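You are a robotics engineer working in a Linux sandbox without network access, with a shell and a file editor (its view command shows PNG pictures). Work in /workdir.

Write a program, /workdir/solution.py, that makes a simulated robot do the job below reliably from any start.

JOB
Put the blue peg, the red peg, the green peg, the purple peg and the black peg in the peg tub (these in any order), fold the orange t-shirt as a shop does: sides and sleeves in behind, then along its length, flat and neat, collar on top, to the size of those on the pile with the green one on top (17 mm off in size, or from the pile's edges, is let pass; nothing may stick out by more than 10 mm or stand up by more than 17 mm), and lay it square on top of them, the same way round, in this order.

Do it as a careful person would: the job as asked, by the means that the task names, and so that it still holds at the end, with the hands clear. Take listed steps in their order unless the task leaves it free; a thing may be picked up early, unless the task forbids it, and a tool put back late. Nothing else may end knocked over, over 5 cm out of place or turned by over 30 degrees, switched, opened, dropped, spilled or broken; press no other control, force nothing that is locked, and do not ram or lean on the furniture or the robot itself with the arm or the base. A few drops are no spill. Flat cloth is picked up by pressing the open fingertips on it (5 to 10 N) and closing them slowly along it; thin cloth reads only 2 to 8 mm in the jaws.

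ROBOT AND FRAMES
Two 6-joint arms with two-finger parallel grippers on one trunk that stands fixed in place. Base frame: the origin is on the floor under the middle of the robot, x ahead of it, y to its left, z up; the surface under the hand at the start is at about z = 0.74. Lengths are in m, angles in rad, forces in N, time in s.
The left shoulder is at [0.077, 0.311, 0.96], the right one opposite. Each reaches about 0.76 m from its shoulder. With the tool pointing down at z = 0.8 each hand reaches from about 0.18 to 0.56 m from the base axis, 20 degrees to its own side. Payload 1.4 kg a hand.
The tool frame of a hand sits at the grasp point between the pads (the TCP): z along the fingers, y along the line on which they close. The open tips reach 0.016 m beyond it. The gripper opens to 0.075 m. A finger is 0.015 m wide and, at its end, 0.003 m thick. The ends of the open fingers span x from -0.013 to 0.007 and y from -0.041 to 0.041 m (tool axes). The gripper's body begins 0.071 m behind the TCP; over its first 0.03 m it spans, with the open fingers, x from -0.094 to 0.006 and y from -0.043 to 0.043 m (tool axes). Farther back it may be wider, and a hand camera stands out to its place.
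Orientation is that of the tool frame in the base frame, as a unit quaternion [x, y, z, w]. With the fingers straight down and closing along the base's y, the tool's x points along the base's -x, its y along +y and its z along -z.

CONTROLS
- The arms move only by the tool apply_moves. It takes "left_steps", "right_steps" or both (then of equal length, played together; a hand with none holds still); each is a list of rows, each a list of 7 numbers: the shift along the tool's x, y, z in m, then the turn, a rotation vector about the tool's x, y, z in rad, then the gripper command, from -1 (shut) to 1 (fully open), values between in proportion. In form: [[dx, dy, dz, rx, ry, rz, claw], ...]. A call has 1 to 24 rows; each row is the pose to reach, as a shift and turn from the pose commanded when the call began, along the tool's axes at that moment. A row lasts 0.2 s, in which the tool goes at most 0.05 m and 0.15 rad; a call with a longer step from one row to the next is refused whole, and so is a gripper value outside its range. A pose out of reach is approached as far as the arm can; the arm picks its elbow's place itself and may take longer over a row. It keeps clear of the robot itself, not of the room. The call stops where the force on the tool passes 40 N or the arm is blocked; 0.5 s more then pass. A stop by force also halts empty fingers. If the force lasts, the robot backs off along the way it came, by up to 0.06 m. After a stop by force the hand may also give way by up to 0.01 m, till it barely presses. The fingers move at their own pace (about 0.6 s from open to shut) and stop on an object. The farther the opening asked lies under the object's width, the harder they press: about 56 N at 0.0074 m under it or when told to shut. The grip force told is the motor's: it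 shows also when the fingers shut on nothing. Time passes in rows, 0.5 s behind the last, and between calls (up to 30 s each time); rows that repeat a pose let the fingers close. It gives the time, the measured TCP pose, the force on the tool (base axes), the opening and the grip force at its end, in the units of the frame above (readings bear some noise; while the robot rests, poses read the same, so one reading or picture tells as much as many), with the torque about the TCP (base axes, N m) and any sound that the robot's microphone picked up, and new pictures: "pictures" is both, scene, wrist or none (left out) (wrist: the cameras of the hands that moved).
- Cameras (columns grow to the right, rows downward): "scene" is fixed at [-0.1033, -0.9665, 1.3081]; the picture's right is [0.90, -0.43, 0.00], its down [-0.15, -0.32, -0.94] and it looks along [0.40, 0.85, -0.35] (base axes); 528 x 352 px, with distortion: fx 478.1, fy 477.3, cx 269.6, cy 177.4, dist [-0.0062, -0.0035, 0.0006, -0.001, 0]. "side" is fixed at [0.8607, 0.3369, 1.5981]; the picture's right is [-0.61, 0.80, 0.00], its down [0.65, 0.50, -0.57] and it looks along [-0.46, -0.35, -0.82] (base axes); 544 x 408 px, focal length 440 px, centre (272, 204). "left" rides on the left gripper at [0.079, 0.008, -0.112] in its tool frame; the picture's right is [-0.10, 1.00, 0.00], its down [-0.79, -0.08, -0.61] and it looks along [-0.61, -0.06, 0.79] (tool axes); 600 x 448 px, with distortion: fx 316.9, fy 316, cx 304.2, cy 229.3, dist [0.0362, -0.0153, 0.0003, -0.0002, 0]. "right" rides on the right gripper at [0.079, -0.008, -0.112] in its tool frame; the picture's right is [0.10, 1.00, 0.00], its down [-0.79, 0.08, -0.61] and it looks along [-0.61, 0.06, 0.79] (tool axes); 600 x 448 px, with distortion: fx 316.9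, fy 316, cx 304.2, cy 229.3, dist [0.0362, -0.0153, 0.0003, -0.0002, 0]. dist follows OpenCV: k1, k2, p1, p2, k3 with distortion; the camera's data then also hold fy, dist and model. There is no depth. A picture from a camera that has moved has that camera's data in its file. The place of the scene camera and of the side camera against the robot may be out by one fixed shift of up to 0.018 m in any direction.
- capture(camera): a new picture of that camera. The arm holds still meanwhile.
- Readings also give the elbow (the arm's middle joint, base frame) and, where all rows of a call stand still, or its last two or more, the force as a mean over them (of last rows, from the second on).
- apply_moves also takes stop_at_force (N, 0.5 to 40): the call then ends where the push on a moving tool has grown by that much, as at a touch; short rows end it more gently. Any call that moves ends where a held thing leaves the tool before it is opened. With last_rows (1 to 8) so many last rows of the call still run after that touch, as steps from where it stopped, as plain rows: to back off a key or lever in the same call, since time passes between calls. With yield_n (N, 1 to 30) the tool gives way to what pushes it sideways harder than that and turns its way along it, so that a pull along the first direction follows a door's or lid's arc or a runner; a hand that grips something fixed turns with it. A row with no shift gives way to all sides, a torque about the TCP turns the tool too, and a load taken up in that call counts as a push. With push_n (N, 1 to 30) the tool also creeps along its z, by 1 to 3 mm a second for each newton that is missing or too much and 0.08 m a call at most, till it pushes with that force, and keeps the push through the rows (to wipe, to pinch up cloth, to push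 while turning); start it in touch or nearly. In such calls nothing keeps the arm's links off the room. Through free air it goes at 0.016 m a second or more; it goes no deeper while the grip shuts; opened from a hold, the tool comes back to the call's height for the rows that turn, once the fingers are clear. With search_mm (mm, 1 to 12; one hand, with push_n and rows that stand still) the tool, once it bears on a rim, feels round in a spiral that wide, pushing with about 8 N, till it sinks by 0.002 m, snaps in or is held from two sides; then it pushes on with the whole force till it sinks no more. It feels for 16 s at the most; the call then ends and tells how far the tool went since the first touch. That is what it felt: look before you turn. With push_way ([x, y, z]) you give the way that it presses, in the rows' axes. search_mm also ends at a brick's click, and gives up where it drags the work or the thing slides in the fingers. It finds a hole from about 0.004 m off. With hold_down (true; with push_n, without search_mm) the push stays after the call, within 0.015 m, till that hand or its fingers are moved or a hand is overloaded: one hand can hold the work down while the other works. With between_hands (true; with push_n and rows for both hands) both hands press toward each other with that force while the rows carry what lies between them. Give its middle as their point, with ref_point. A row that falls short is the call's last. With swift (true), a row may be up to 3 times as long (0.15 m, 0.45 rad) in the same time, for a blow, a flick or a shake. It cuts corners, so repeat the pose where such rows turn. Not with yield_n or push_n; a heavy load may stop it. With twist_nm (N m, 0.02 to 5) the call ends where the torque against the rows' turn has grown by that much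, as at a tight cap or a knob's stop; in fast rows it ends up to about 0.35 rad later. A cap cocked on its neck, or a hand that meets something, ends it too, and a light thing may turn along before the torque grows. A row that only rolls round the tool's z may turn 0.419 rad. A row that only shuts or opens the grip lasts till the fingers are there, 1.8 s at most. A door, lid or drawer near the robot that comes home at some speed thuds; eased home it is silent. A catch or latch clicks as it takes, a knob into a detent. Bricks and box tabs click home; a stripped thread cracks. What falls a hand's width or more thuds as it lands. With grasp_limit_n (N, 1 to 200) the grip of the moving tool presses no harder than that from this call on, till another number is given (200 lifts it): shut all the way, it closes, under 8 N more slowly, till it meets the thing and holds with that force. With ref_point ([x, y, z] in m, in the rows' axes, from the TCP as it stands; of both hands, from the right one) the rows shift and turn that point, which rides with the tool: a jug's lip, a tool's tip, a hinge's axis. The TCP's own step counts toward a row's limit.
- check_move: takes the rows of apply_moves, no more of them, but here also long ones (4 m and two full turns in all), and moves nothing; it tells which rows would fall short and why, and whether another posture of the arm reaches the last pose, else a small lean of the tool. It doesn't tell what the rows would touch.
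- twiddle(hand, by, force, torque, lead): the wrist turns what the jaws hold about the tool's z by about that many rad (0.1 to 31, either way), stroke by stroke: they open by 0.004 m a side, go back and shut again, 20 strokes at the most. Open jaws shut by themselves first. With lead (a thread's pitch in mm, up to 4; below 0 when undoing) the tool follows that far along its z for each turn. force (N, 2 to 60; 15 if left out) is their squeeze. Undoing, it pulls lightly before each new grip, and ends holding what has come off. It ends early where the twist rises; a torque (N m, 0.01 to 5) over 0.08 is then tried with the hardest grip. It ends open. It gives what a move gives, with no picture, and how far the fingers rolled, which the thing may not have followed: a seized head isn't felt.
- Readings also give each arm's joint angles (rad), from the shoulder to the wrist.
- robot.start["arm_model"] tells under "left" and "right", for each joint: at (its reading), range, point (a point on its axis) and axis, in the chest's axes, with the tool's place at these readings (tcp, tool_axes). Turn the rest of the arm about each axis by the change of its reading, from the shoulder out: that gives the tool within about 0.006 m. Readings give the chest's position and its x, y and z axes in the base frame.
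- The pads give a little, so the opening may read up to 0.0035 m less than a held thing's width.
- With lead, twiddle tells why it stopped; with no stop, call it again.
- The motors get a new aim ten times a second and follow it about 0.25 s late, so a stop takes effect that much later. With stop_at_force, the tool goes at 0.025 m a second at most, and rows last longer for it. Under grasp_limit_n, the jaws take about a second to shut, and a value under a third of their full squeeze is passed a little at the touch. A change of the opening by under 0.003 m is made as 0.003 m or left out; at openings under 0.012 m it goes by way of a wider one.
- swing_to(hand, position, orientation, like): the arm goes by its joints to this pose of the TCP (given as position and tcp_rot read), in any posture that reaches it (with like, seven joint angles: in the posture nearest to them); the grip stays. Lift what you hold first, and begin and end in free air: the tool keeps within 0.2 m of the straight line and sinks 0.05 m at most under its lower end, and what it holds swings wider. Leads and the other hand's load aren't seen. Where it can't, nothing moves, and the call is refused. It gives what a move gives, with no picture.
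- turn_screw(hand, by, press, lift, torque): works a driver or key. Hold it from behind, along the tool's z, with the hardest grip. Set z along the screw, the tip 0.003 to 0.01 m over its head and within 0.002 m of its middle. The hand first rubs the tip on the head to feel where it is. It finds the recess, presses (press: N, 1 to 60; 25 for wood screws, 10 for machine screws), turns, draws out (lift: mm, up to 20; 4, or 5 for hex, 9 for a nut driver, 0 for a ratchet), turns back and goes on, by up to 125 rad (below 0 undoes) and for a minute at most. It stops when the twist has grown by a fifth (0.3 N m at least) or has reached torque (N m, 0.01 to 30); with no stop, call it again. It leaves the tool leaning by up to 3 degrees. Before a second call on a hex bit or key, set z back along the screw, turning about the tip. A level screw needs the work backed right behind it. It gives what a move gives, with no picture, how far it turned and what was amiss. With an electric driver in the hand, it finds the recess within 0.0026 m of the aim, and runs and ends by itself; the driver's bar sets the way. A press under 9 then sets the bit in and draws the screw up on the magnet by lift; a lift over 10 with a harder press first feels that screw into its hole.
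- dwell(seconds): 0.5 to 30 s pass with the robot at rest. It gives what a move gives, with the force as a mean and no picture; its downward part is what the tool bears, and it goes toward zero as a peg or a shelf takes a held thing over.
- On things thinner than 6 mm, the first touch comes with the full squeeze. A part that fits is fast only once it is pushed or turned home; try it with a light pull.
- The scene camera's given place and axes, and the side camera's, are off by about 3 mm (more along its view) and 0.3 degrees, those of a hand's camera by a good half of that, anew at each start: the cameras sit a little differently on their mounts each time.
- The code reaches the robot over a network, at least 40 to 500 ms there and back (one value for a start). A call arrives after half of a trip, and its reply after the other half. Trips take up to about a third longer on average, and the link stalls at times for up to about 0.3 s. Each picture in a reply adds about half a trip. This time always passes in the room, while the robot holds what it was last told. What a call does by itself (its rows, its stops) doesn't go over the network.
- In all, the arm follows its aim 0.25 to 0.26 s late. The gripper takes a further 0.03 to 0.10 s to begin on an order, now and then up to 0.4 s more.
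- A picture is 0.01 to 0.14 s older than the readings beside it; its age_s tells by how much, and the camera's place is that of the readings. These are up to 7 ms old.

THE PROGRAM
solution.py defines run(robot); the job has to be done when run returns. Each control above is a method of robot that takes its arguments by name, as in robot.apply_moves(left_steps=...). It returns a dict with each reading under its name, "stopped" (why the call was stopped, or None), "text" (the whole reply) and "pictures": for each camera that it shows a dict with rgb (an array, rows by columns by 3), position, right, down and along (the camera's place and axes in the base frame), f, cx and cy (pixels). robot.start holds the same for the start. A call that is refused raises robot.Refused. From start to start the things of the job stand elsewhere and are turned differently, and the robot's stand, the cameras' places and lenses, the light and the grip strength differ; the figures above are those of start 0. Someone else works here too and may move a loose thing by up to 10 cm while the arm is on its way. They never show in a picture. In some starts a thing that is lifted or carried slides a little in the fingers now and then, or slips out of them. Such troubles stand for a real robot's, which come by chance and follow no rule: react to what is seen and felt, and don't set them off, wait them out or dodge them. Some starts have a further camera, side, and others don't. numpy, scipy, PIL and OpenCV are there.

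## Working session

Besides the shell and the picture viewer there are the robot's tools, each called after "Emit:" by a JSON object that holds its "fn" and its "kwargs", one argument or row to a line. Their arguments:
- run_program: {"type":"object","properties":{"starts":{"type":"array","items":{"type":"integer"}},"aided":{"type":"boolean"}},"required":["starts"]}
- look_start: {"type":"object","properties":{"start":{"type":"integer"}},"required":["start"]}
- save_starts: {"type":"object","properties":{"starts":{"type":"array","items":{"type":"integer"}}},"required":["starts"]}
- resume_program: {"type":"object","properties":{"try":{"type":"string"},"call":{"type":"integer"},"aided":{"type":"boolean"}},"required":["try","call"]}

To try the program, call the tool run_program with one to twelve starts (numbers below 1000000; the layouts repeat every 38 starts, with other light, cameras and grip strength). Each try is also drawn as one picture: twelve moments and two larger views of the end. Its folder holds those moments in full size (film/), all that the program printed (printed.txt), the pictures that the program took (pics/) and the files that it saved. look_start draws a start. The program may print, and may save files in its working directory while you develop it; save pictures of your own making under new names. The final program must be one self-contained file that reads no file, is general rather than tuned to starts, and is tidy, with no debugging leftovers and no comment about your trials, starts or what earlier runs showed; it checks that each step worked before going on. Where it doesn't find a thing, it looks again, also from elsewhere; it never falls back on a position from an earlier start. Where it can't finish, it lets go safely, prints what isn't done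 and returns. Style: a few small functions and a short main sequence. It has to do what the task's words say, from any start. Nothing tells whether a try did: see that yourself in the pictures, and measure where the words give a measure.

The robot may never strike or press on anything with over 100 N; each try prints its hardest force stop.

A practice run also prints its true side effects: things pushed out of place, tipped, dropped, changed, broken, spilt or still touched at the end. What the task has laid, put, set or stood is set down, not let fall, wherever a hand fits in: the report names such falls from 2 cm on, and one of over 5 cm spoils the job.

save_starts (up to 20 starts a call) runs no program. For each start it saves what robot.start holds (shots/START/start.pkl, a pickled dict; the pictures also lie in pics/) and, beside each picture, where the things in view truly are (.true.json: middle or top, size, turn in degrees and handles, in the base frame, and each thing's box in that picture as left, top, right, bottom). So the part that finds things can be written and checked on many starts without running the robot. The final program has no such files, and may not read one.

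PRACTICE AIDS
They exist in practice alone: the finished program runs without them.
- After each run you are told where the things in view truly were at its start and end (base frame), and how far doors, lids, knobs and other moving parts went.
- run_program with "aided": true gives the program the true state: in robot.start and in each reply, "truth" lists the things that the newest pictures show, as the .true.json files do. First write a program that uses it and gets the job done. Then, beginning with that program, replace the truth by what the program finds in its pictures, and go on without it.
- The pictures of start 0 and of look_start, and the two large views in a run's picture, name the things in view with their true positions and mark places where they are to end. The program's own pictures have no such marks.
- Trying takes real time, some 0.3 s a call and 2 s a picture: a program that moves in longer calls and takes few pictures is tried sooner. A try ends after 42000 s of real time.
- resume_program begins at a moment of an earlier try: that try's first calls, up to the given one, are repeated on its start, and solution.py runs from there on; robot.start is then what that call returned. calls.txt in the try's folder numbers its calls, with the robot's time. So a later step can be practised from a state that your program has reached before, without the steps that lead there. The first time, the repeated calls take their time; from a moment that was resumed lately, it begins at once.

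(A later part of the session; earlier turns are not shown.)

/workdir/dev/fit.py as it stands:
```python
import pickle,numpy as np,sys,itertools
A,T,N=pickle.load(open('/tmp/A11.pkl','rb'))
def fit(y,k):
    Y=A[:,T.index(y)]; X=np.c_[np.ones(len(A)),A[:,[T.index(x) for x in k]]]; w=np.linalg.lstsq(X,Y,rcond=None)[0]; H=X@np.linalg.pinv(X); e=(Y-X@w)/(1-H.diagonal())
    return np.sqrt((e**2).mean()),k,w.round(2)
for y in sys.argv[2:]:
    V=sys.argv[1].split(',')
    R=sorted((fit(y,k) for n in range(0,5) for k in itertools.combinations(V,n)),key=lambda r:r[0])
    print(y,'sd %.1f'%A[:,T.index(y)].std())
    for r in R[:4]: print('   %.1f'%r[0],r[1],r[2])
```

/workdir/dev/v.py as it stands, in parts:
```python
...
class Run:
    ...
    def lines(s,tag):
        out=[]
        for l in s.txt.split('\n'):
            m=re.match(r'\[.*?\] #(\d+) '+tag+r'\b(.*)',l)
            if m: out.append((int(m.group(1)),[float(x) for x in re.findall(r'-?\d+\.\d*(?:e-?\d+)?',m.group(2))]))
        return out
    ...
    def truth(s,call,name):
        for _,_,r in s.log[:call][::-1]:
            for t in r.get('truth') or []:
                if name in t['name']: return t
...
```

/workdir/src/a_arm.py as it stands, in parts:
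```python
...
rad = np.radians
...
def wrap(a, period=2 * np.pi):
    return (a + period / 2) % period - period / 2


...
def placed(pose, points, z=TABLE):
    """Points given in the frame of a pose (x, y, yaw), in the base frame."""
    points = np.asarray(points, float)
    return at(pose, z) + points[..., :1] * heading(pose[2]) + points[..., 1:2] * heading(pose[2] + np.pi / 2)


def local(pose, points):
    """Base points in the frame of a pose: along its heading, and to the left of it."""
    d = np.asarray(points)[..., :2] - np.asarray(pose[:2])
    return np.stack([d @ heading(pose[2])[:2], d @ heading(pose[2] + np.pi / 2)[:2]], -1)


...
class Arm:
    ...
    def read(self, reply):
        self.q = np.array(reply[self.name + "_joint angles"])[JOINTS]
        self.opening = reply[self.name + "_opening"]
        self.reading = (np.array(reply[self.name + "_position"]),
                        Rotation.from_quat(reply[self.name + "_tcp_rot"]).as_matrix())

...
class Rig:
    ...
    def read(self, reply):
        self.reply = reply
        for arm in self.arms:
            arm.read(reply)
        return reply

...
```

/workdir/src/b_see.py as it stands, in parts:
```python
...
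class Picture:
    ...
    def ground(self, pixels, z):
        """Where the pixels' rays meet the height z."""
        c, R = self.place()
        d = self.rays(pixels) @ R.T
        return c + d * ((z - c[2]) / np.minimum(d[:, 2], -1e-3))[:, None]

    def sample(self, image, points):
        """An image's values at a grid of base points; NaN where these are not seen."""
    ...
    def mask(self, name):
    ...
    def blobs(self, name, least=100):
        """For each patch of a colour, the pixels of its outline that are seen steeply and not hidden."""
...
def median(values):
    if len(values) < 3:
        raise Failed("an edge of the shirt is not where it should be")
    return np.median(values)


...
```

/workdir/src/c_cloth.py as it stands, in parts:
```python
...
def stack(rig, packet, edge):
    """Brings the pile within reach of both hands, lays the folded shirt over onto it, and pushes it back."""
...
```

View /workdir/dev/a.png

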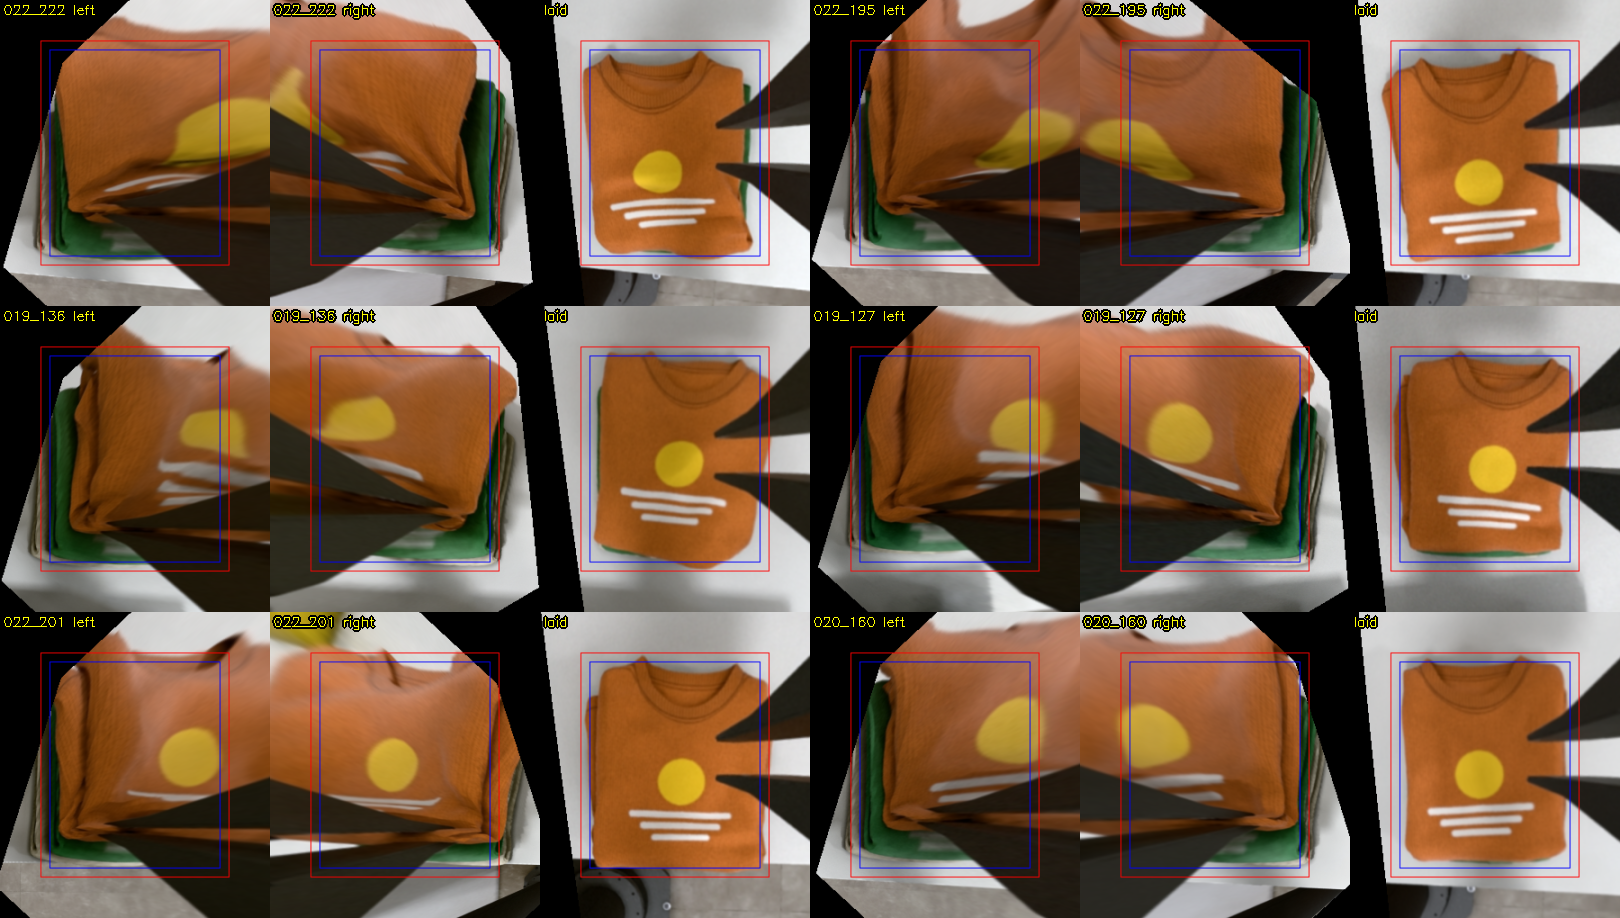

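```bash
cd /workdir; cat > dev/y2.py <<'E'
# does the last carry's view predict the laid outline?
exec(open('/workdir/dev/v.py').read())
PILE_TOP=0.782
A=[];N=[]
def med(v): return np.median(v) if len(v)>2 else np.nan
for d in sorted(sum((glob.glob('/workdir/runs/'+g) for g in sys.argv[1].split(',')),[])):
    r=Run(d.split('/')[-1])
    if not r.lines('LAID') or r.name in sys.argv[2:]: continue
    c,l=r.lines('LAID')[0]; pile=np.array([v for k,v in r.lines('pile') if k<c][-1][:3])
    ks=[k for k,v in r.lines('carried') if k<c]; row=[]
    pic=r.pic(c); O=local(pile,pic.ground(max(pic.blobs('orange',4000),key=len),0.794))
    def e(O,u,s,w=0.02):
        v=s*O[np.abs(O[:,0]-u)<w,1]; return med(v[v>0.04])
    far=(e(O,0.055,1)-e(O,0.055,-1))/2; near=(e(O,-0.075,1)-e(O,-0.075,-1))/2
    lo,hi=np.percentile(O,[1,99],axis=0)
    def uu(v,s): 
        x=s*O[np.abs(O[:,1]-v)<0.015,0]; return s*med(x[x>0.04])
    row=[far,near,(lo[1]+hi[1])/2,(lo[0]+hi[0])/2,lo[0]+0.1145,hi[0]-0.1145,uu(0.065,-1)-uu(-0.065,-1)]
    for back in (0,1):
        k=ks[-1-2*back]+1; m={}
        for h,s in(('left',1),('right',-1)):
            p=r.pic(k,h); G=local(pile,p.ground(np.vstack(p.blobs('green',300)),0.765)); Q=local(pile,p.ground(p.cloth,0.786))
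            g=s*G[(np.abs(G[:,0]+0.06)<0.025),1]; g=np.percentile(g,85) if len(g)>3 else np.nan
            gu=G[(np.abs(s*G[:,1]-0.06)<0.02)&(G[:,0]<-0.06),0]; gu=np.percentile(gu,15) if len(gu)>3 else np.nan
            m[h]=np.array([e(Q,0.04,s),e(Q,-0.03+0.03*back,s),g,gu])
        row+=[*((m['left']-m['right'])/2),(m['left'][3]+m['right'][3])/2]
    A.append(np.array(row)*1e3); N.append(r.name)
A=np.array(A); T='FAR NEAR V U LO HI SKEW far mid g gu gc far1 mid1 g1 gu1 gc1'.split()
print('        ',' '.join(t.rjust(5) for t in T))
for n,a in zip(N,A): print(n.ljust(8),' '.join('%5.0f'%x for x in a))
print('mean    ',' '.join('%5.1f'%x for x in np.nanmean(A,0))); print('sd      ',' '.join('%5.1f'%x for x in np.nanstd(A,0)))
A=np.where(np.isnan(A),np.nanmean(A,0),A)
pickle.dump((A,T,N),open('/tmp/A11.pkl','wb'))
E
python3 dev/y2.py '019*,020*,022*' 020_171 019_117 022_216; python3 dev/fit.py far,mid,g,gu,gc FAR NEAR U LO HI; python3 dev/fit.py far1,mid1,g1,gu1,gc1 FAR NEAR U
```

```text
           FAR  NEAR     V     U    LO    HI  SKEW   far   mid     g    gu    gc  far1  mid1    g1   gu1   gc1
019_116     -3    -1    -1     8     6    11     4   nan   nan    -4     1  -109   nan   nan   -30   nan   nan
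019_118    nan    -7    -5     7     9     5    -3   -10    -8   nan     0  -111   nan   nan   -11   nan   nan
019_123    nan     5     0    -5    -4    -6    -3   nan   nan   nan     2  -103   nan   nan   -14   nan   nan
019_126     10     9    10    -4    -7    -2   -43   nan   nan   nan     2  -106   nan   nan   -15   nan   nan
019_127    nan     4     3     7    10     4     0   nan   nan   nan     4  -105   nan   nan   -71   nan   nan
019_130     -1     7     1    -5    -8    -3   -21   nan   nan    -5     2  -114   nan   nan   -34   nan   nan
019_136    nan     1    -5    -1    -8     5     8   nan   nan    -1    -2  -109   nan   nan   -11   nan   nan
019_137      2     9     5   -12   -10   -13   -36   nan   nan    -7    -1  -104   nan   nan   -17   nan   nan
019_142    nan     1    -8    -7    -6    -8     0    -9    -3    -2    -2  -110   nan   nan   -13   nan   nan
020_158      8     1     5    -5    -8    -2   -13     3     1     1     1  -108     5     3     2     1  -109
020_159    nan    -2    -4     5     5     5     1   nan   nan    -6    -1  -111   -18   -12    -6    -1  -111
020_160      1     0     2     6     7     6    -2   nan   nan    -4     5  -105   -14   -11    -4     4  -107
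020_166      8     2     7     3     6     0   -21   nan   nan    -0     1  -112     7     5     1    -0  -113
020_167     -0    -5     1    10     4    17    24    -6   -10    -8     1  -109    -2    -5    -7    -0  -109
020_170    nan     3    -0     0    -0     0     4   nan   nan    -4     4  -102    -8    -5    -5     6  -104
020_172    nan     0    -5    -1    -3     1     3   nan   nan    -4     1  -111    -9    -7    -4     1  -111
020_178    nan     6    -3     1    -2     5   -20   -19   -10    -9     8  -103   -20   -14    -8     7  -105
020_181      3     2     3     1     3    -1   -13   nan   nan    -5    -6  -120    -2    -2    -4    -8  -119
020_183     -3     4    -3     1    -0     2   -11   nan   nan    -6     4  -104   -12    -9    -6     4  -106
020_184    -12    -1    -8    10     6    14    11   -16   -11    -5    -2  -110   -14    -9    -4    -3  -110
022_190      0     2     1    -1    -9     6     6   -15   -16    -7     1  -104   -18   -16    -6    -0  -105
022_195     17     2    16    -3    -7     0   -17   nan     1   nan     3  -111     3     6    -7     4  -105
022_199      4    10     5   -14   -16   -11   -28   nan   nan   nan   nan   nan    -9    -3    -8     7  -103
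022_201    nan    -3    -1     1    -5     6     4   nan   -15    -7     5  -103   nan   -16    -5     3  -106
022_204    nan    -7    -9     2     2     3     3   nan   nan     0     0  -110   -10    -7     1     0  -111
022_209    nan     6     8    -3    -2    -4     2   nan   nan   nan     2  -105   -14   -13   -10     3  -103
022_218    nan     4    -1    -1    -7     6     6    -6     1    -3    -1  -111    -3     6    -2    -3  -113
022_222     13     6     9    -3    -4    -2   -37   nan   nan   nan    -6  -111    15     7    -5    -4  -110
022_224    nan     5    -4    -7    -9    -4     1   nan   nan    -5     1  -104    -6    -4    -4     0  -106
022_227     13     9    12    -4    -9     1   -32   nan   nan   nan     1  -111    -4    -2    -4     1  -109
mean       3.6   2.3   1.0  -0.4  -2.2   1.4  -7.4  -9.8  -7.0  -4.5   1.0 -108.1  -6.5  -5.3 -10.4   1.0 -108.3
sd         7.2   4.4   6.1   5.9   6.5   6.6  16.0   6.8   6.4   2.7   3.0   4.0   8.9   7.3  13.7   3.6   3.9
FAR sd 5.3
   5.2 ('mid',) [8.15 0.64]
   5.3 ('mid', 'gc') [15.69  0.67  0.07]
   5.3 ('mid', 'g') [8.46 0.6  0.14]
   5.3 ('g',) [6.57 0.66]
NEAR sd 4.4
   4.4 ('far', 'mid', 'gc') [34.44 -0.48  0.59  0.3 ]
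   4.5 ('far', 'mid') [ 1.13 -0.46  0.47]
   4.5 ('mid', 'g') [ 2.05  0.46 -0.79]
   4.5 ('mid', 'g', 'gc') [28.2   0.52 -0.72  0.24]
U sd 5.9
   5.8 ('mid', 'gu', 'gc') [-87.29  -0.6    0.79  -0.76]
   5.8 ('mid', 'g', 'gu', 'gc') [-87.26  -0.7    0.32   0.85  -0.76]
   5.9 ('mid', 'gc') [-43.18  -0.58  -0.36]
   5.9 ('mid',) [-3.61 -0.46]
LO sd 6.5
   6.8 () [-2.17]
   6.8 ('mid', 'gc') [-46.77  -0.46  -0.38]
   6.8 ('mid', 'gu', 'gc') [-86.39  -0.48   0.71  -0.74]
   6.8 ('far', 'gc') [-37.51  -0.33  -0.3 ]
HI sd 6.6
   6.6 ('mid',) [-2.73 -0.58]
   6.7 ('mid', 'gu', 'gc') [-88.19  -0.72   0.87  -0.77]
   6.7 ('mid', 'gu') [-2.73 -0.56  0.2 ]
   6.8 ('mid', 'gc') [-39.6   -0.7   -0.33]
FAR sd 5.3
   4.6 ('far1', 'gu1') [6.26 0.49 0.59]
   4.6 ('far1', 'mid1', 'gu1') [6.33 0.4  0.13 0.6 ]
   4.7 ('far1', 'gc1') [44.49  0.46  0.35]
   4.7 ('far1',) [6.3  0.41]
NEAR sd 4.4
   4.5 ('mid1', 'gc1') [59.01  0.25  0.51]
   4.5 ('mid1', 'gu1') [3.01 0.21 0.42]
   4.5 ('mid1', 'g1', 'gc1') [55.96  0.25 -0.06  0.49]
   4.5 ('far1', 'mid1', 'gc1') [57.95 -0.22  0.47  0.5 ]
U sd 5.9
   5.8 ('mid1', 'gc1') [-79.2   -0.35  -0.71]
   5.9 ('far1', 'gc1') [-71.63  -0.23  -0.64]
   5.9 ('mid1', 'gu1') [-1.37 -0.31 -0.64]
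   5.9 ('far1', 'mid1', 'gc1') [-7.895e+01  5.000e-02 -4.000e-01 -7.100e-01]
```

```bash
cd /workdir; cat > dev/y2.py <<'E'
# does the last carry's view predict the laid outline?
exec(open('/workdir/dev/v.py').read())
PILE_TOP=0.782
A=[];N=[]
def med(v): return np.median(v) if len(v)>2 else np.nan
def scan(p,pile,s,name,us,z):
    V=np.arange(0.04,0.14,0.001); Gd=placed(pile,np.stack(np.meshgrid(us,s*V,indexing='ij'),-1),z)
    hid=p.hidden; p.__dict__['hidden']=np.zeros_like(hid)
    M=p.sample(p.mask(name),Gd); p.__dict__['hidden']=hid
    out=[V[np.nonzero(m>0.5)[0].max()] for m in M if (m>0.5).any()]
    return med(out)
for d in sorted(sum((glob.glob('/workdir/runs/'+g) for g in sys.argv[1].split(',')),[])):
    r=Run(d.split('/')[-1])
    if not r.lines('LAID') or r.name in sys.argv[2:]: continue
    c,l=r.lines('LAID')[0]; pile=np.array([v for k,v in r.lines('pile') if k<c][-1][:3])
    ks=[k for k,v in r.lines('carried') if k<c]; row=[]
    pic=r.pic(c); O=local(pile,pic.ground(max(pic.blobs('orange',4000),key=len),0.794))
    def e(u,s): return scan(pic,pile,s,'orange',u+np.arange(-0.012,0.013,0.004),0.794)
    far=(e(0.07,1)-e(0.07,-1))/2; near=(e(-0.075,1)-e(-0.075,-1))/2
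    lo,hi=np.percentile(O,[1,99],axis=0)
    row=[far,near,(lo[1]+hi[1])/2,(lo[0]+hi[0])/2,lo[0]+0.1145,hi[0]-0.1145]
    for back in (0,):
        k=ks[-1-2*back]+1; m={}
        for h,s in(('left',1),('right',-1)):
            p=r.pic(k,h)
            m[h]=np.array([scan(p,pile,s,'orange',np.arange(0.05,0.09,0.004),0.788),scan(p,pile,s,'orange',np.arange(0.0,0.04,0.004),0.788),scan(p,pile,s,'orange',np.arange(-0.05,-0.02,0.004),0.788),scan(p,pile,s,'green',np.arange(-0.09,-0.03,0.004),0.765),scan(p,pile,s,'green',np.arange(-0.02,0.04,0.004),0.765)])
        row+=[*((m['left']-m['right'])/2)]
    A.append(np.array(row)*1e3); N.append(r.name)
A=np.array(A); T='FAR NEAR V U LO HI far mid near g g2'.split()
print('        ',' '.join(t.rjust(5) for t in T))
for n,a in zip(N,A): print(n.ljust(8),' '.join('%5.0f'%x for x in a))
print('mean    ',' '.join('%5.1f'%x for x in np.nanmean(A,0))); print('sd      ',' '.join('%5.1f'%x for x in np.nanstd(A,0)))
A=np.where(np.isnan(A),np.nanmean(A,0),A)
pickle.dump((A,T,N),open('/tmp/A11.pkl','wb'))
E
python3 dev/y2.py '019*,020*,022*' 020_171 019_117 022_216; python3 dev/fit.py far,mid,near,g,g2 FAR NEAR V
```

```text
           FAR  NEAR     V     U    LO    HI   far   mid  near     g    g2
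019_116     -3    -1    -1     8     6    11   -17   -16    -8    -4    -9
019_118     -2    -8    -5     7     9     5   -13    -9    -9    -4    -8
019_123      0     5     0    -5    -4    -6   -15   -11    -0   -10   -13
019_126     11     9    10    -4    -7    -2    -6     0     1    -5    -8
019_127      1     4     3     7    10     4    -8     1     0    -6    -9
019_130     -2     7     1    -5    -8    -3   -10   -11    -2    -6   -10
019_136     -8     1    -5    -1    -8     5   -28   -15    -7    -2    -6
019_137      2     9     5   -12   -10   -13   -21   -11    -2    -7   -11
019_142    -12     2    -8    -7    -6    -8   -14    -6    -4    -2    -6
020_158      8     1     5    -5    -8    -2    -0     4     1     2    -3
020_159     -5    -2    -4     5     5     5   -22   -17   -11    -6    -9
020_160      1     1     2     6     7     6   -15   -13   -12    -4    -9
020_166      7     2     7     3     6     0     1     5    -1     0    -4
020_167     -1     1     1    10     4    17    -6    -5    -9    -7   -12
020_170      1     3    -0     0    -0     0   -15   -10    -4    -4    -9
020_172     -6     1    -5    -1    -3     1   -19   -11    -7    -5   -10
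020_178     -8     7    -3     1    -2     5   -20   -18    -9   -10   -14
020_181      3     2     3     1     3    -1    -4    -3    -4    -6    -9
020_183     -3     5    -3     1    -0     2   -13   -15   -11    -7   -11
020_184    -13    -1    -8    10     6    14   -23   -15   -11    -6    -9
022_190      0     2     1    -1    -9     6   -11   -14   -16    -7   -11
022_195     18     3    16    -3    -7     0     4     5     1    -9   -13
022_199      3    10     5   -14   -16   -11   -12   -15    -2    -9   -13
022_201     -1    -3    -1     1    -5     6   -10   -17   -15    -7   nan
022_204     -9    -7    -9     2     2     3   -11   -12    -7     0    -4
022_209      7     6     8    -3    -2    -4   -16   -15   -17   -13   -15
022_218     -8     4    -1    -1    -7     6   -14    -4     1    -4    -8
022_222     14     7     9    -3    -4    -2     5     9     2    -7    -9
022_224     -8     5    -4    -7    -9    -4   -10    -5    -2    -5    -9
022_227     15    10    12    -4    -9     1     3    -2     0    -5    -8
mean       0.1   2.8   1.0  -0.4  -2.2   1.4 -11.2  -8.2  -5.4  -5.3  -9.0
sd         7.5   4.2   6.1   5.9   6.5   6.6   8.1   7.5   5.4   3.0   2.8
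FAR sd 7.5
   5.0 ('far', 'g') [ 4.33  0.71 -0.72]
   5.1 ('far', 'mid', 'g') [ 3.76  0.56  0.2  -0.82]
   5.1 ('far', 'g2') [ 1.63  0.73 -0.74]
   5.2 ('far', 'mid', 'g2') [ 0.61  0.58  0.2  -0.85]
NEAR sd 4.2
   3.2 ('near', 'g') [ 0.6   0.46 -0.88]
   3.2 ('near', 'g2') [-3.29  0.47 -0.95]
   3.2 ('near', 'g', 'g2') [-1.25  0.46 -0.49 -0.44]
   3.3 ('mid', 'near', 'g') [ 0.45 -0.09  0.54 -0.86]
V sd 6.1
   4.3 ('far', 'mid', 'g2') [-1.25  0.33  0.31 -0.95]
   4.3 ('far', 'mid', 'g') [ 2.46  0.32  0.31 -0.87]
   4.3 ('mid', 'g') [ 0.69  0.6  -1.  ]
   4.4 ('mid', 'g2') [-3.6   0.63 -1.08]
```

```bash
cd /workdir; cat > dev/y3.py <<'E'
# truth of the laid shirt in the true pile's frame, after the lay and at the end
exec(open('/workdir/dev/v.py').read())
A=[]
for d in sorted(sum((glob.glob('/workdir/runs/'+g) for g in sys.argv[1].split(',')),[])):
    r=Run(d.split('/')[-1])
    if not r.lines('LAID') or r.name in sys.argv[2:]: continue
    c,l=r.lines('LAID')[0]; row=[]
    for k in (c,len(r.log)):
        o=r.truth(k,'orange'); g=r.truth(k,'green t'); cr=r.truth(k,'cream')
        pose=np.r_[g['centre'][:2],rad(g['yaw']+90)]; C=local(pose,o['corners'])*1e3
        row+=[*(local(pose,o['centre'])*1e3),C[:,0].min()+114.5,C[:,0].max()-114.5,C[:,1].min()+94.5,C[:,1].max()-94.5,local(pose,o['neck'])[0]*1e3,local(pose,o['neck'])[1]*1e3,(o['top_z']-0.782)*1e3,*(local(pose,cr['centre'])*1e3)]
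    A.append(row); print(r.name.ljust(8),' '.join('%4.0f'%x for x in row[:11]),' |',' '.join('%4.0f'%x for x in row[11:]))
A=np.array(A); print('mean    ',' '.join('%4.0f'%x for x in A.mean(0)[:11]),' |',' '.join('%4.0f'%x for x in A.mean(0)[11:])); print('sd      ',' '.join('%4.0f'%x for x in A.std(0)))
print(o); print(g)
E
echo "           cu   cv  ulo  uhi  vlo  vhi   nu   nv  top  cream"; python3 dev/y3.py '020*' 020_171 | head -13;  python3 dev/y3.py '022*' 022_216
```

```text
           cu   cv  ulo  uhi  vlo  vhi   nu   nv  top  cream
020_158    -8    2   -1   -6    8   -3  103   14   34    0    4  |   -8    2    2   -6    5   -3  103   13   32   -4    5
020_159     1   -8   15  -10   -1   -6  110    0   31   -1    3  |    0   -8   14  -10    0   -7  109   -1   31   -1    3
020_160     1   -3   12   -2    3   -0  116   15   31   -1    3  |    1   -3   17   -2    3   -2  116   14   32   -4    6
020_166     2    3   18    1   10  -10  115    5   38   -1    3  |    3    2   19    1    9  -12  115    4   37    1    7
020_167     7   -3   16   14    6  -13  118  -15   34    0    5  |    7   -3   19   12   -0  -16  119  -17   34    0    3
020_170    -7   -4   10   -6   -4  -14  105  -11   34   -1    3  |   -8   -5    8   -7   -4  -16  105  -12   31   -0    4
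020_172    -5   -7    9  -13   -3  -15  107  -10   31    1    4  |   -6   -7    8  -14   -3  -16  105   -9   30    2    8
020_178    -6   -4   10  -11   -6  -18  101  -21   43    1    6  |   -7   -8    8   -6  -15  -24  102  -23   41  -15   79
020_181    -2    0   14   -9   16   -7  105    8   35   -1    3  |   -3   -2   14   -9   16   -9  104    7   34   -4   11
020_183    -5   -3   11   -7   -3  -15  113  -10   31    1    7  |   -5   -3   11   -8   -2  -14  113  -10   31    0   -1
020_184     6   -8   14   10   -6  -16  121  -14   32   -1    3  |   12   -9   24   14   -1  -16  123  -16   34   -1   -1
mean       -2   -3   12   -4    2  -11  110   -4   34   -0    4  |   -1   -4   13   -3    1  -12  110   -5   33   -2   11
sd          5    4    5    8    7    6    6   12    4    1    1    6    4    6    9    8    6    7   12    3    5   22
022_190   -13   -3   -1  -11    4   -5  112   -0   35    2    9  |  -14   -3   -2  -11    4   -6  112   -1   35   -1   -2
022_195    -4    7    5  -11   11   18  102   13   32    0    4  |   -3    8    5  -12   12   12  103   14   32   -1    1
022_199   -20    3   -1  -27    7   -3   95    2   39    0    5  |  -20    3   -1  -27    6   -3   95    1   39    3    9
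022_201   -11   -8    5  -15   -9  -11  109  -13   33   -1    1  |  -12   -8    5  -15   -9  -11  110  -14   32   -0    1
022_204    -4  -11   11   -8  -12  -22  107  -29   31   -1    3  |   -4  -11   12   -9  -11  -22  108  -28   31    2    7
022_209    -9    1    9  -20    3   13  105   -3   34    1    6  |   -9    1    8  -19    3   15  105   -2   33    2    9
022_218    -9   -3    5  -11  -16   -8  108  -21   34    1    9  |   -8   -3    6  -10  -15   -8  109  -20   34   -1    2
022_222    -9    4    9  -12   10    9  104   25   44    1    5  |   -8    3    9  -13    4    9  105   25   43    0    4
022_224   -15   -2    5  -22   -4  -11   95  -10   33   -2    3  |  -15   -1    6  -23   -2  -11   95   -9   33   -1    3
022_227    -8   11    6    1   22    8  113   15   30    2    8  |   -8   11    5    1   22    9  113   17   30   -3    6
mean      -10   -0    5  -14    2   -1  105   -2   34    0    5  |  -10   -0    5  -14    1   -2  105   -2   34    0    4
sd          5    6    4    7   11   12    6   16    4    1    3    5    6    4    7   11   12    6   16    4    2    3
{'name': 'orange t-shirt', 'centre': [0.464, -0.646, 0.795], 'corners': [[0.552, -0.758, 0.796], [0.593, -0.598, 0.779], [0.396, -0.543, 0.8], [0.343, -0.687, 0.796]], 'top_z': 0.812, 'own_corners': [[0.566, -0.647, 0.793], [0.53, -0.731, 0.786], [0.539, -0.593, 0.793], [0.481, -0.715, 0.798]], 'lies_open': 0.28, 'neck': [0.578, -0.686, 0.782]}
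{'name': 'folded green t-shirt', 'centre': [0.467, -0.659, 0.771], 'size': [0.189, 0.229, 0.021], 'yaw': -112.0, 'tilt': 0, 'foot_top_z': [0.761, 0.782]}
```

```bash
cd /workdir; python3 - <<'E'
s=open('dev/y2.py').read()
s=s.replace("    for back in (0,):","""    o=r.truth(c,'orange'); g=r.truth(c,'green t'); P=np.r_[g['centre'][:2],rad(g['yaw']+90)]; C=local(P,o['corners']); C=C[C[:,0].argsort()]
    row+=[local(P,o['neck'])[1],C[2:,1].mean(),C[:2,1].mean(),local(P,o['centre'])[1],local(pile,g['centre'])[1],wrap(P[2]-pile[2])*0.1]
    for back in (0,):""").replace("LO HI far","LO HI NV TF TN TC pv prot far")
open('dev/y2b.py','w').write(s)
E
python3 dev/y2b.py '019*,020*,022*' 020_171 019_117 022_216; python3 dev/fit.py far,mid,near,g,g2 NV TF TN TC; python3 dev/fit.py FAR,NEAR,V,pv,prot NV TF TN TC
```

```text
           FAR  NEAR     V     U    LO    HI    NV    TF    TN    TC    pv  prot   far   mid  near     g    g2
019_116     -3    -1    -1     8     6    11    -2     3    -5    -3    -1    -3   -17   -16    -8    -4    -9
019_118     -2    -8    -5     7     9     5     1     2   -12    -6    -1    -2   -13    -9    -9    -4    -8
019_123      0     5     0    -5    -4    -6   -16    -7     2    -3    -2     5   -15   -11    -0   -10   -13
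019_126     11     9    10    -4    -7    -2     7     2     2     3     4     4    -6     0     1    -5    -8
019_127      1     4     3     7    10     4   -26   -11    -1    -2    -1     1    -8     1     0    -6    -9
019_130     -2     7     1    -5    -8    -3    -3    -4     3    -2     1    -2   -10   -11    -2    -6   -10
019_136     -8     1    -5    -1    -8     5   -20   -15    -0    -8    -1    -3   -28   -15    -7    -2    -6
019_137      2     9     5   -12   -10   -13     5    -1     0     1    -2    -2   -21   -11    -2    -7   -11
019_142    -12     2    -8    -7    -6    -8   -27   -21    -2    -8     2    -1   -14    -6    -4    -2    -6
020_158      8     1     5    -5    -8    -2    14    10    -8     2     3    -3    -0     4     1     2    -3
020_159     -5    -2    -4     5     5     5     0    -4    -6    -8    -2     0   -22   -17   -11    -6    -9
020_160      1     1     2     6     7     6    15     6   -13    -3    -1    -4   -15   -13   -12    -4    -9
020_166      7     2     7     3     6     0     5     0    -7     3     3    -1     1     5    -1     0    -4
020_167     -1     1     1    10     4    17   -15    -2    -8    -3    -3    -3    -6    -5    -9    -7   -12
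020_170      1     3    -0     0    -0     0   -11   -15     1    -4    -1     1   -15   -10    -4    -4    -9
020_172     -6     1    -5    -1    -3     1   -10    -9    -7    -7    -3    -2   -19   -11    -7    -5   -10
020_178     -8     7    -3     1    -2     5   -21   -12     7    -4     4    -3   -20   -18    -9   -10   -14
020_181      3     2     3     1     3    -1     8     5    -4     0    -2    -0    -4    -3    -4    -6    -9
020_183     -3     5    -3     1    -0     2   -10    -9    -0    -3    -0     0   -13   -15   -11    -7   -11
020_184    -13    -1    -8    10     6    14   -14   -18    -3    -8    -3     0   -23   -15   -11    -6    -9
022_190      0     2     1    -1    -9     6    -0    -0    -2    -3    -2    -2   -11   -14   -16    -7   -11
022_195     18     3    16    -3    -7     0    13    18    -4     7    -3     0     4     5     1    -9   -13
022_199      3    10     5   -14   -16   -11     2     2    -1     3    -2    -3   -12   -15    -2    -9   -13
022_201     -1    -3    -1     1    -5     6   -13   -10   -10    -8    -1    -3   -10   -17   -15    -7   nan
022_204     -9    -7    -9     2     2     3   -29   -19    -8   -11     1    -1   -11   -12    -7     0    -4
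022_209      7     6     8    -3    -2    -4    -3     8    -1     1     0    -0   -16   -15   -17   -13   -15
022_218     -8     4    -1    -1    -7     6   -21   -12    -3    -3     1    -2   -14    -4     1    -4    -8
022_222     14     7     9    -3    -4    -2    25    15    -9     4    -3    -1     5     9     2    -7    -9
022_224     -8     5    -4    -7    -9    -4   -10   -11     3    -2    -1    -2   -10    -5    -2    -5    -9
022_227     15    10    12    -4    -9     1    15    21     4    11     1     1     3    -2     0    -5    -8
mean       0.1   2.8   1.0  -0.4  -2.2   1.4  -4.8  -3.0  -3.1  -2.2  -0.5  -0.9 -11.2  -8.2  -5.4  -5.3  -9.0
sd         7.5   4.2   6.1   5.9   6.5   6.6  13.8  10.6   4.9   4.9   2.0   2.0   8.1   7.5   5.4   3.0   2.8
NV sd 13.8
   12.4 ('far',) [5.38 0.91]
   12.7 ('far', 'g') [ 2.48  0.93 -0.59]
   12.8 ('far', 'g2') [ 0.62  0.94 -0.57]
   12.8 ('far', 'near') [ 5.08  0.96 -0.17]
TF sd 10.6
   8.4 ('far', 'g2') [-3.2   0.89 -1.13]
   8.4 ('far', 'g') [ 1.3   0.86 -1.03]
   8.7 ('far',) [6.33 0.83]
   8.7 ('far', 'g', 'g2') [-2.18  0.89 -0.25 -0.87]
TN sd 4.9
   4.4 ('mid', 'near', 'g2') [-8.3  -0.37  0.71 -0.67]
   4.4 ('mid', 'near', 'g') [-5.67 -0.4   0.73 -0.62]
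   4.4 ('far', 'near', 'g2') [-9.99 -0.23  0.51 -0.8 ]
   4.4 ('far', 'near', 'g') [-6.91 -0.25  0.52 -0.74]
TC sd 4.9
   3.3 ('far', 'near', 'g2') [-2.57  0.36  0.32 -0.68]
   3.4 ('far', 'near', 'g') [ 0.25  0.34  0.32 -0.6 ]
   3.4 ('far', 'near', 'g', 'g2') [-3.9   0.37  0.31  0.33 -1.03]
   3.5 ('far', 'g2') [-2.07  0.45 -0.56]
NV sd 13.8
   8.7 ('FAR', 'prot') [-6.56  1.58 -1.76]
   8.7 ('FAR', 'V', 'prot') [-5.7   2.42 -1.06 -1.85]
   8.8 ('FAR', 'NEAR', 'V', 'prot') [-6.65  2.93  0.52 -1.85 -2.09]
   9.0 ('FAR', 'NEAR', 'prot') [-6.35  1.6  -0.07 -1.73]
TF sd 10.6
   4.8 ('FAR', 'pv', 'prot') [-4.5   1.34 -0.37 -1.32]
   4.8 ('FAR', 'prot') [-4.32  1.35 -1.32]
   5.0 ('FAR', 'V', 'prot') [-4.13  1.53 -0.24 -1.34]
   5.0 ('FAR', 'V', 'pv', 'prot') [-4.37  1.46 -0.14 -0.34 -1.33]
TN sd 4.9
   3.0 ('FAR', 'NEAR', 'prot') [-5.03 -0.31  0.97  0.71]
   3.1 ('FAR', 'NEAR', 'pv', 'prot') [-4.72 -0.3   0.93  0.37  0.73]
   3.2 ('NEAR', 'V', 'prot') [-5.06  1.07 -0.39  0.62]
   3.3 ('NEAR', 'V', 'pv', 'prot') [-4.73  1.03 -0.38  0.41  0.64]
TC sd 4.9
   1.8 ('NEAR', 'V') [-3.38  0.21  0.67]
   1.8 ('NEAR', 'V', 'prot') [-3.53  0.22  0.67 -0.12]
   1.8 ('FAR', 'NEAR', 'V') [-3.35  0.13  0.26  0.49]
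   1.9 ('FAR', 'NEAR', 'V', 'prot') [-3.56  0.2   0.3   0.41 -0.18]
```

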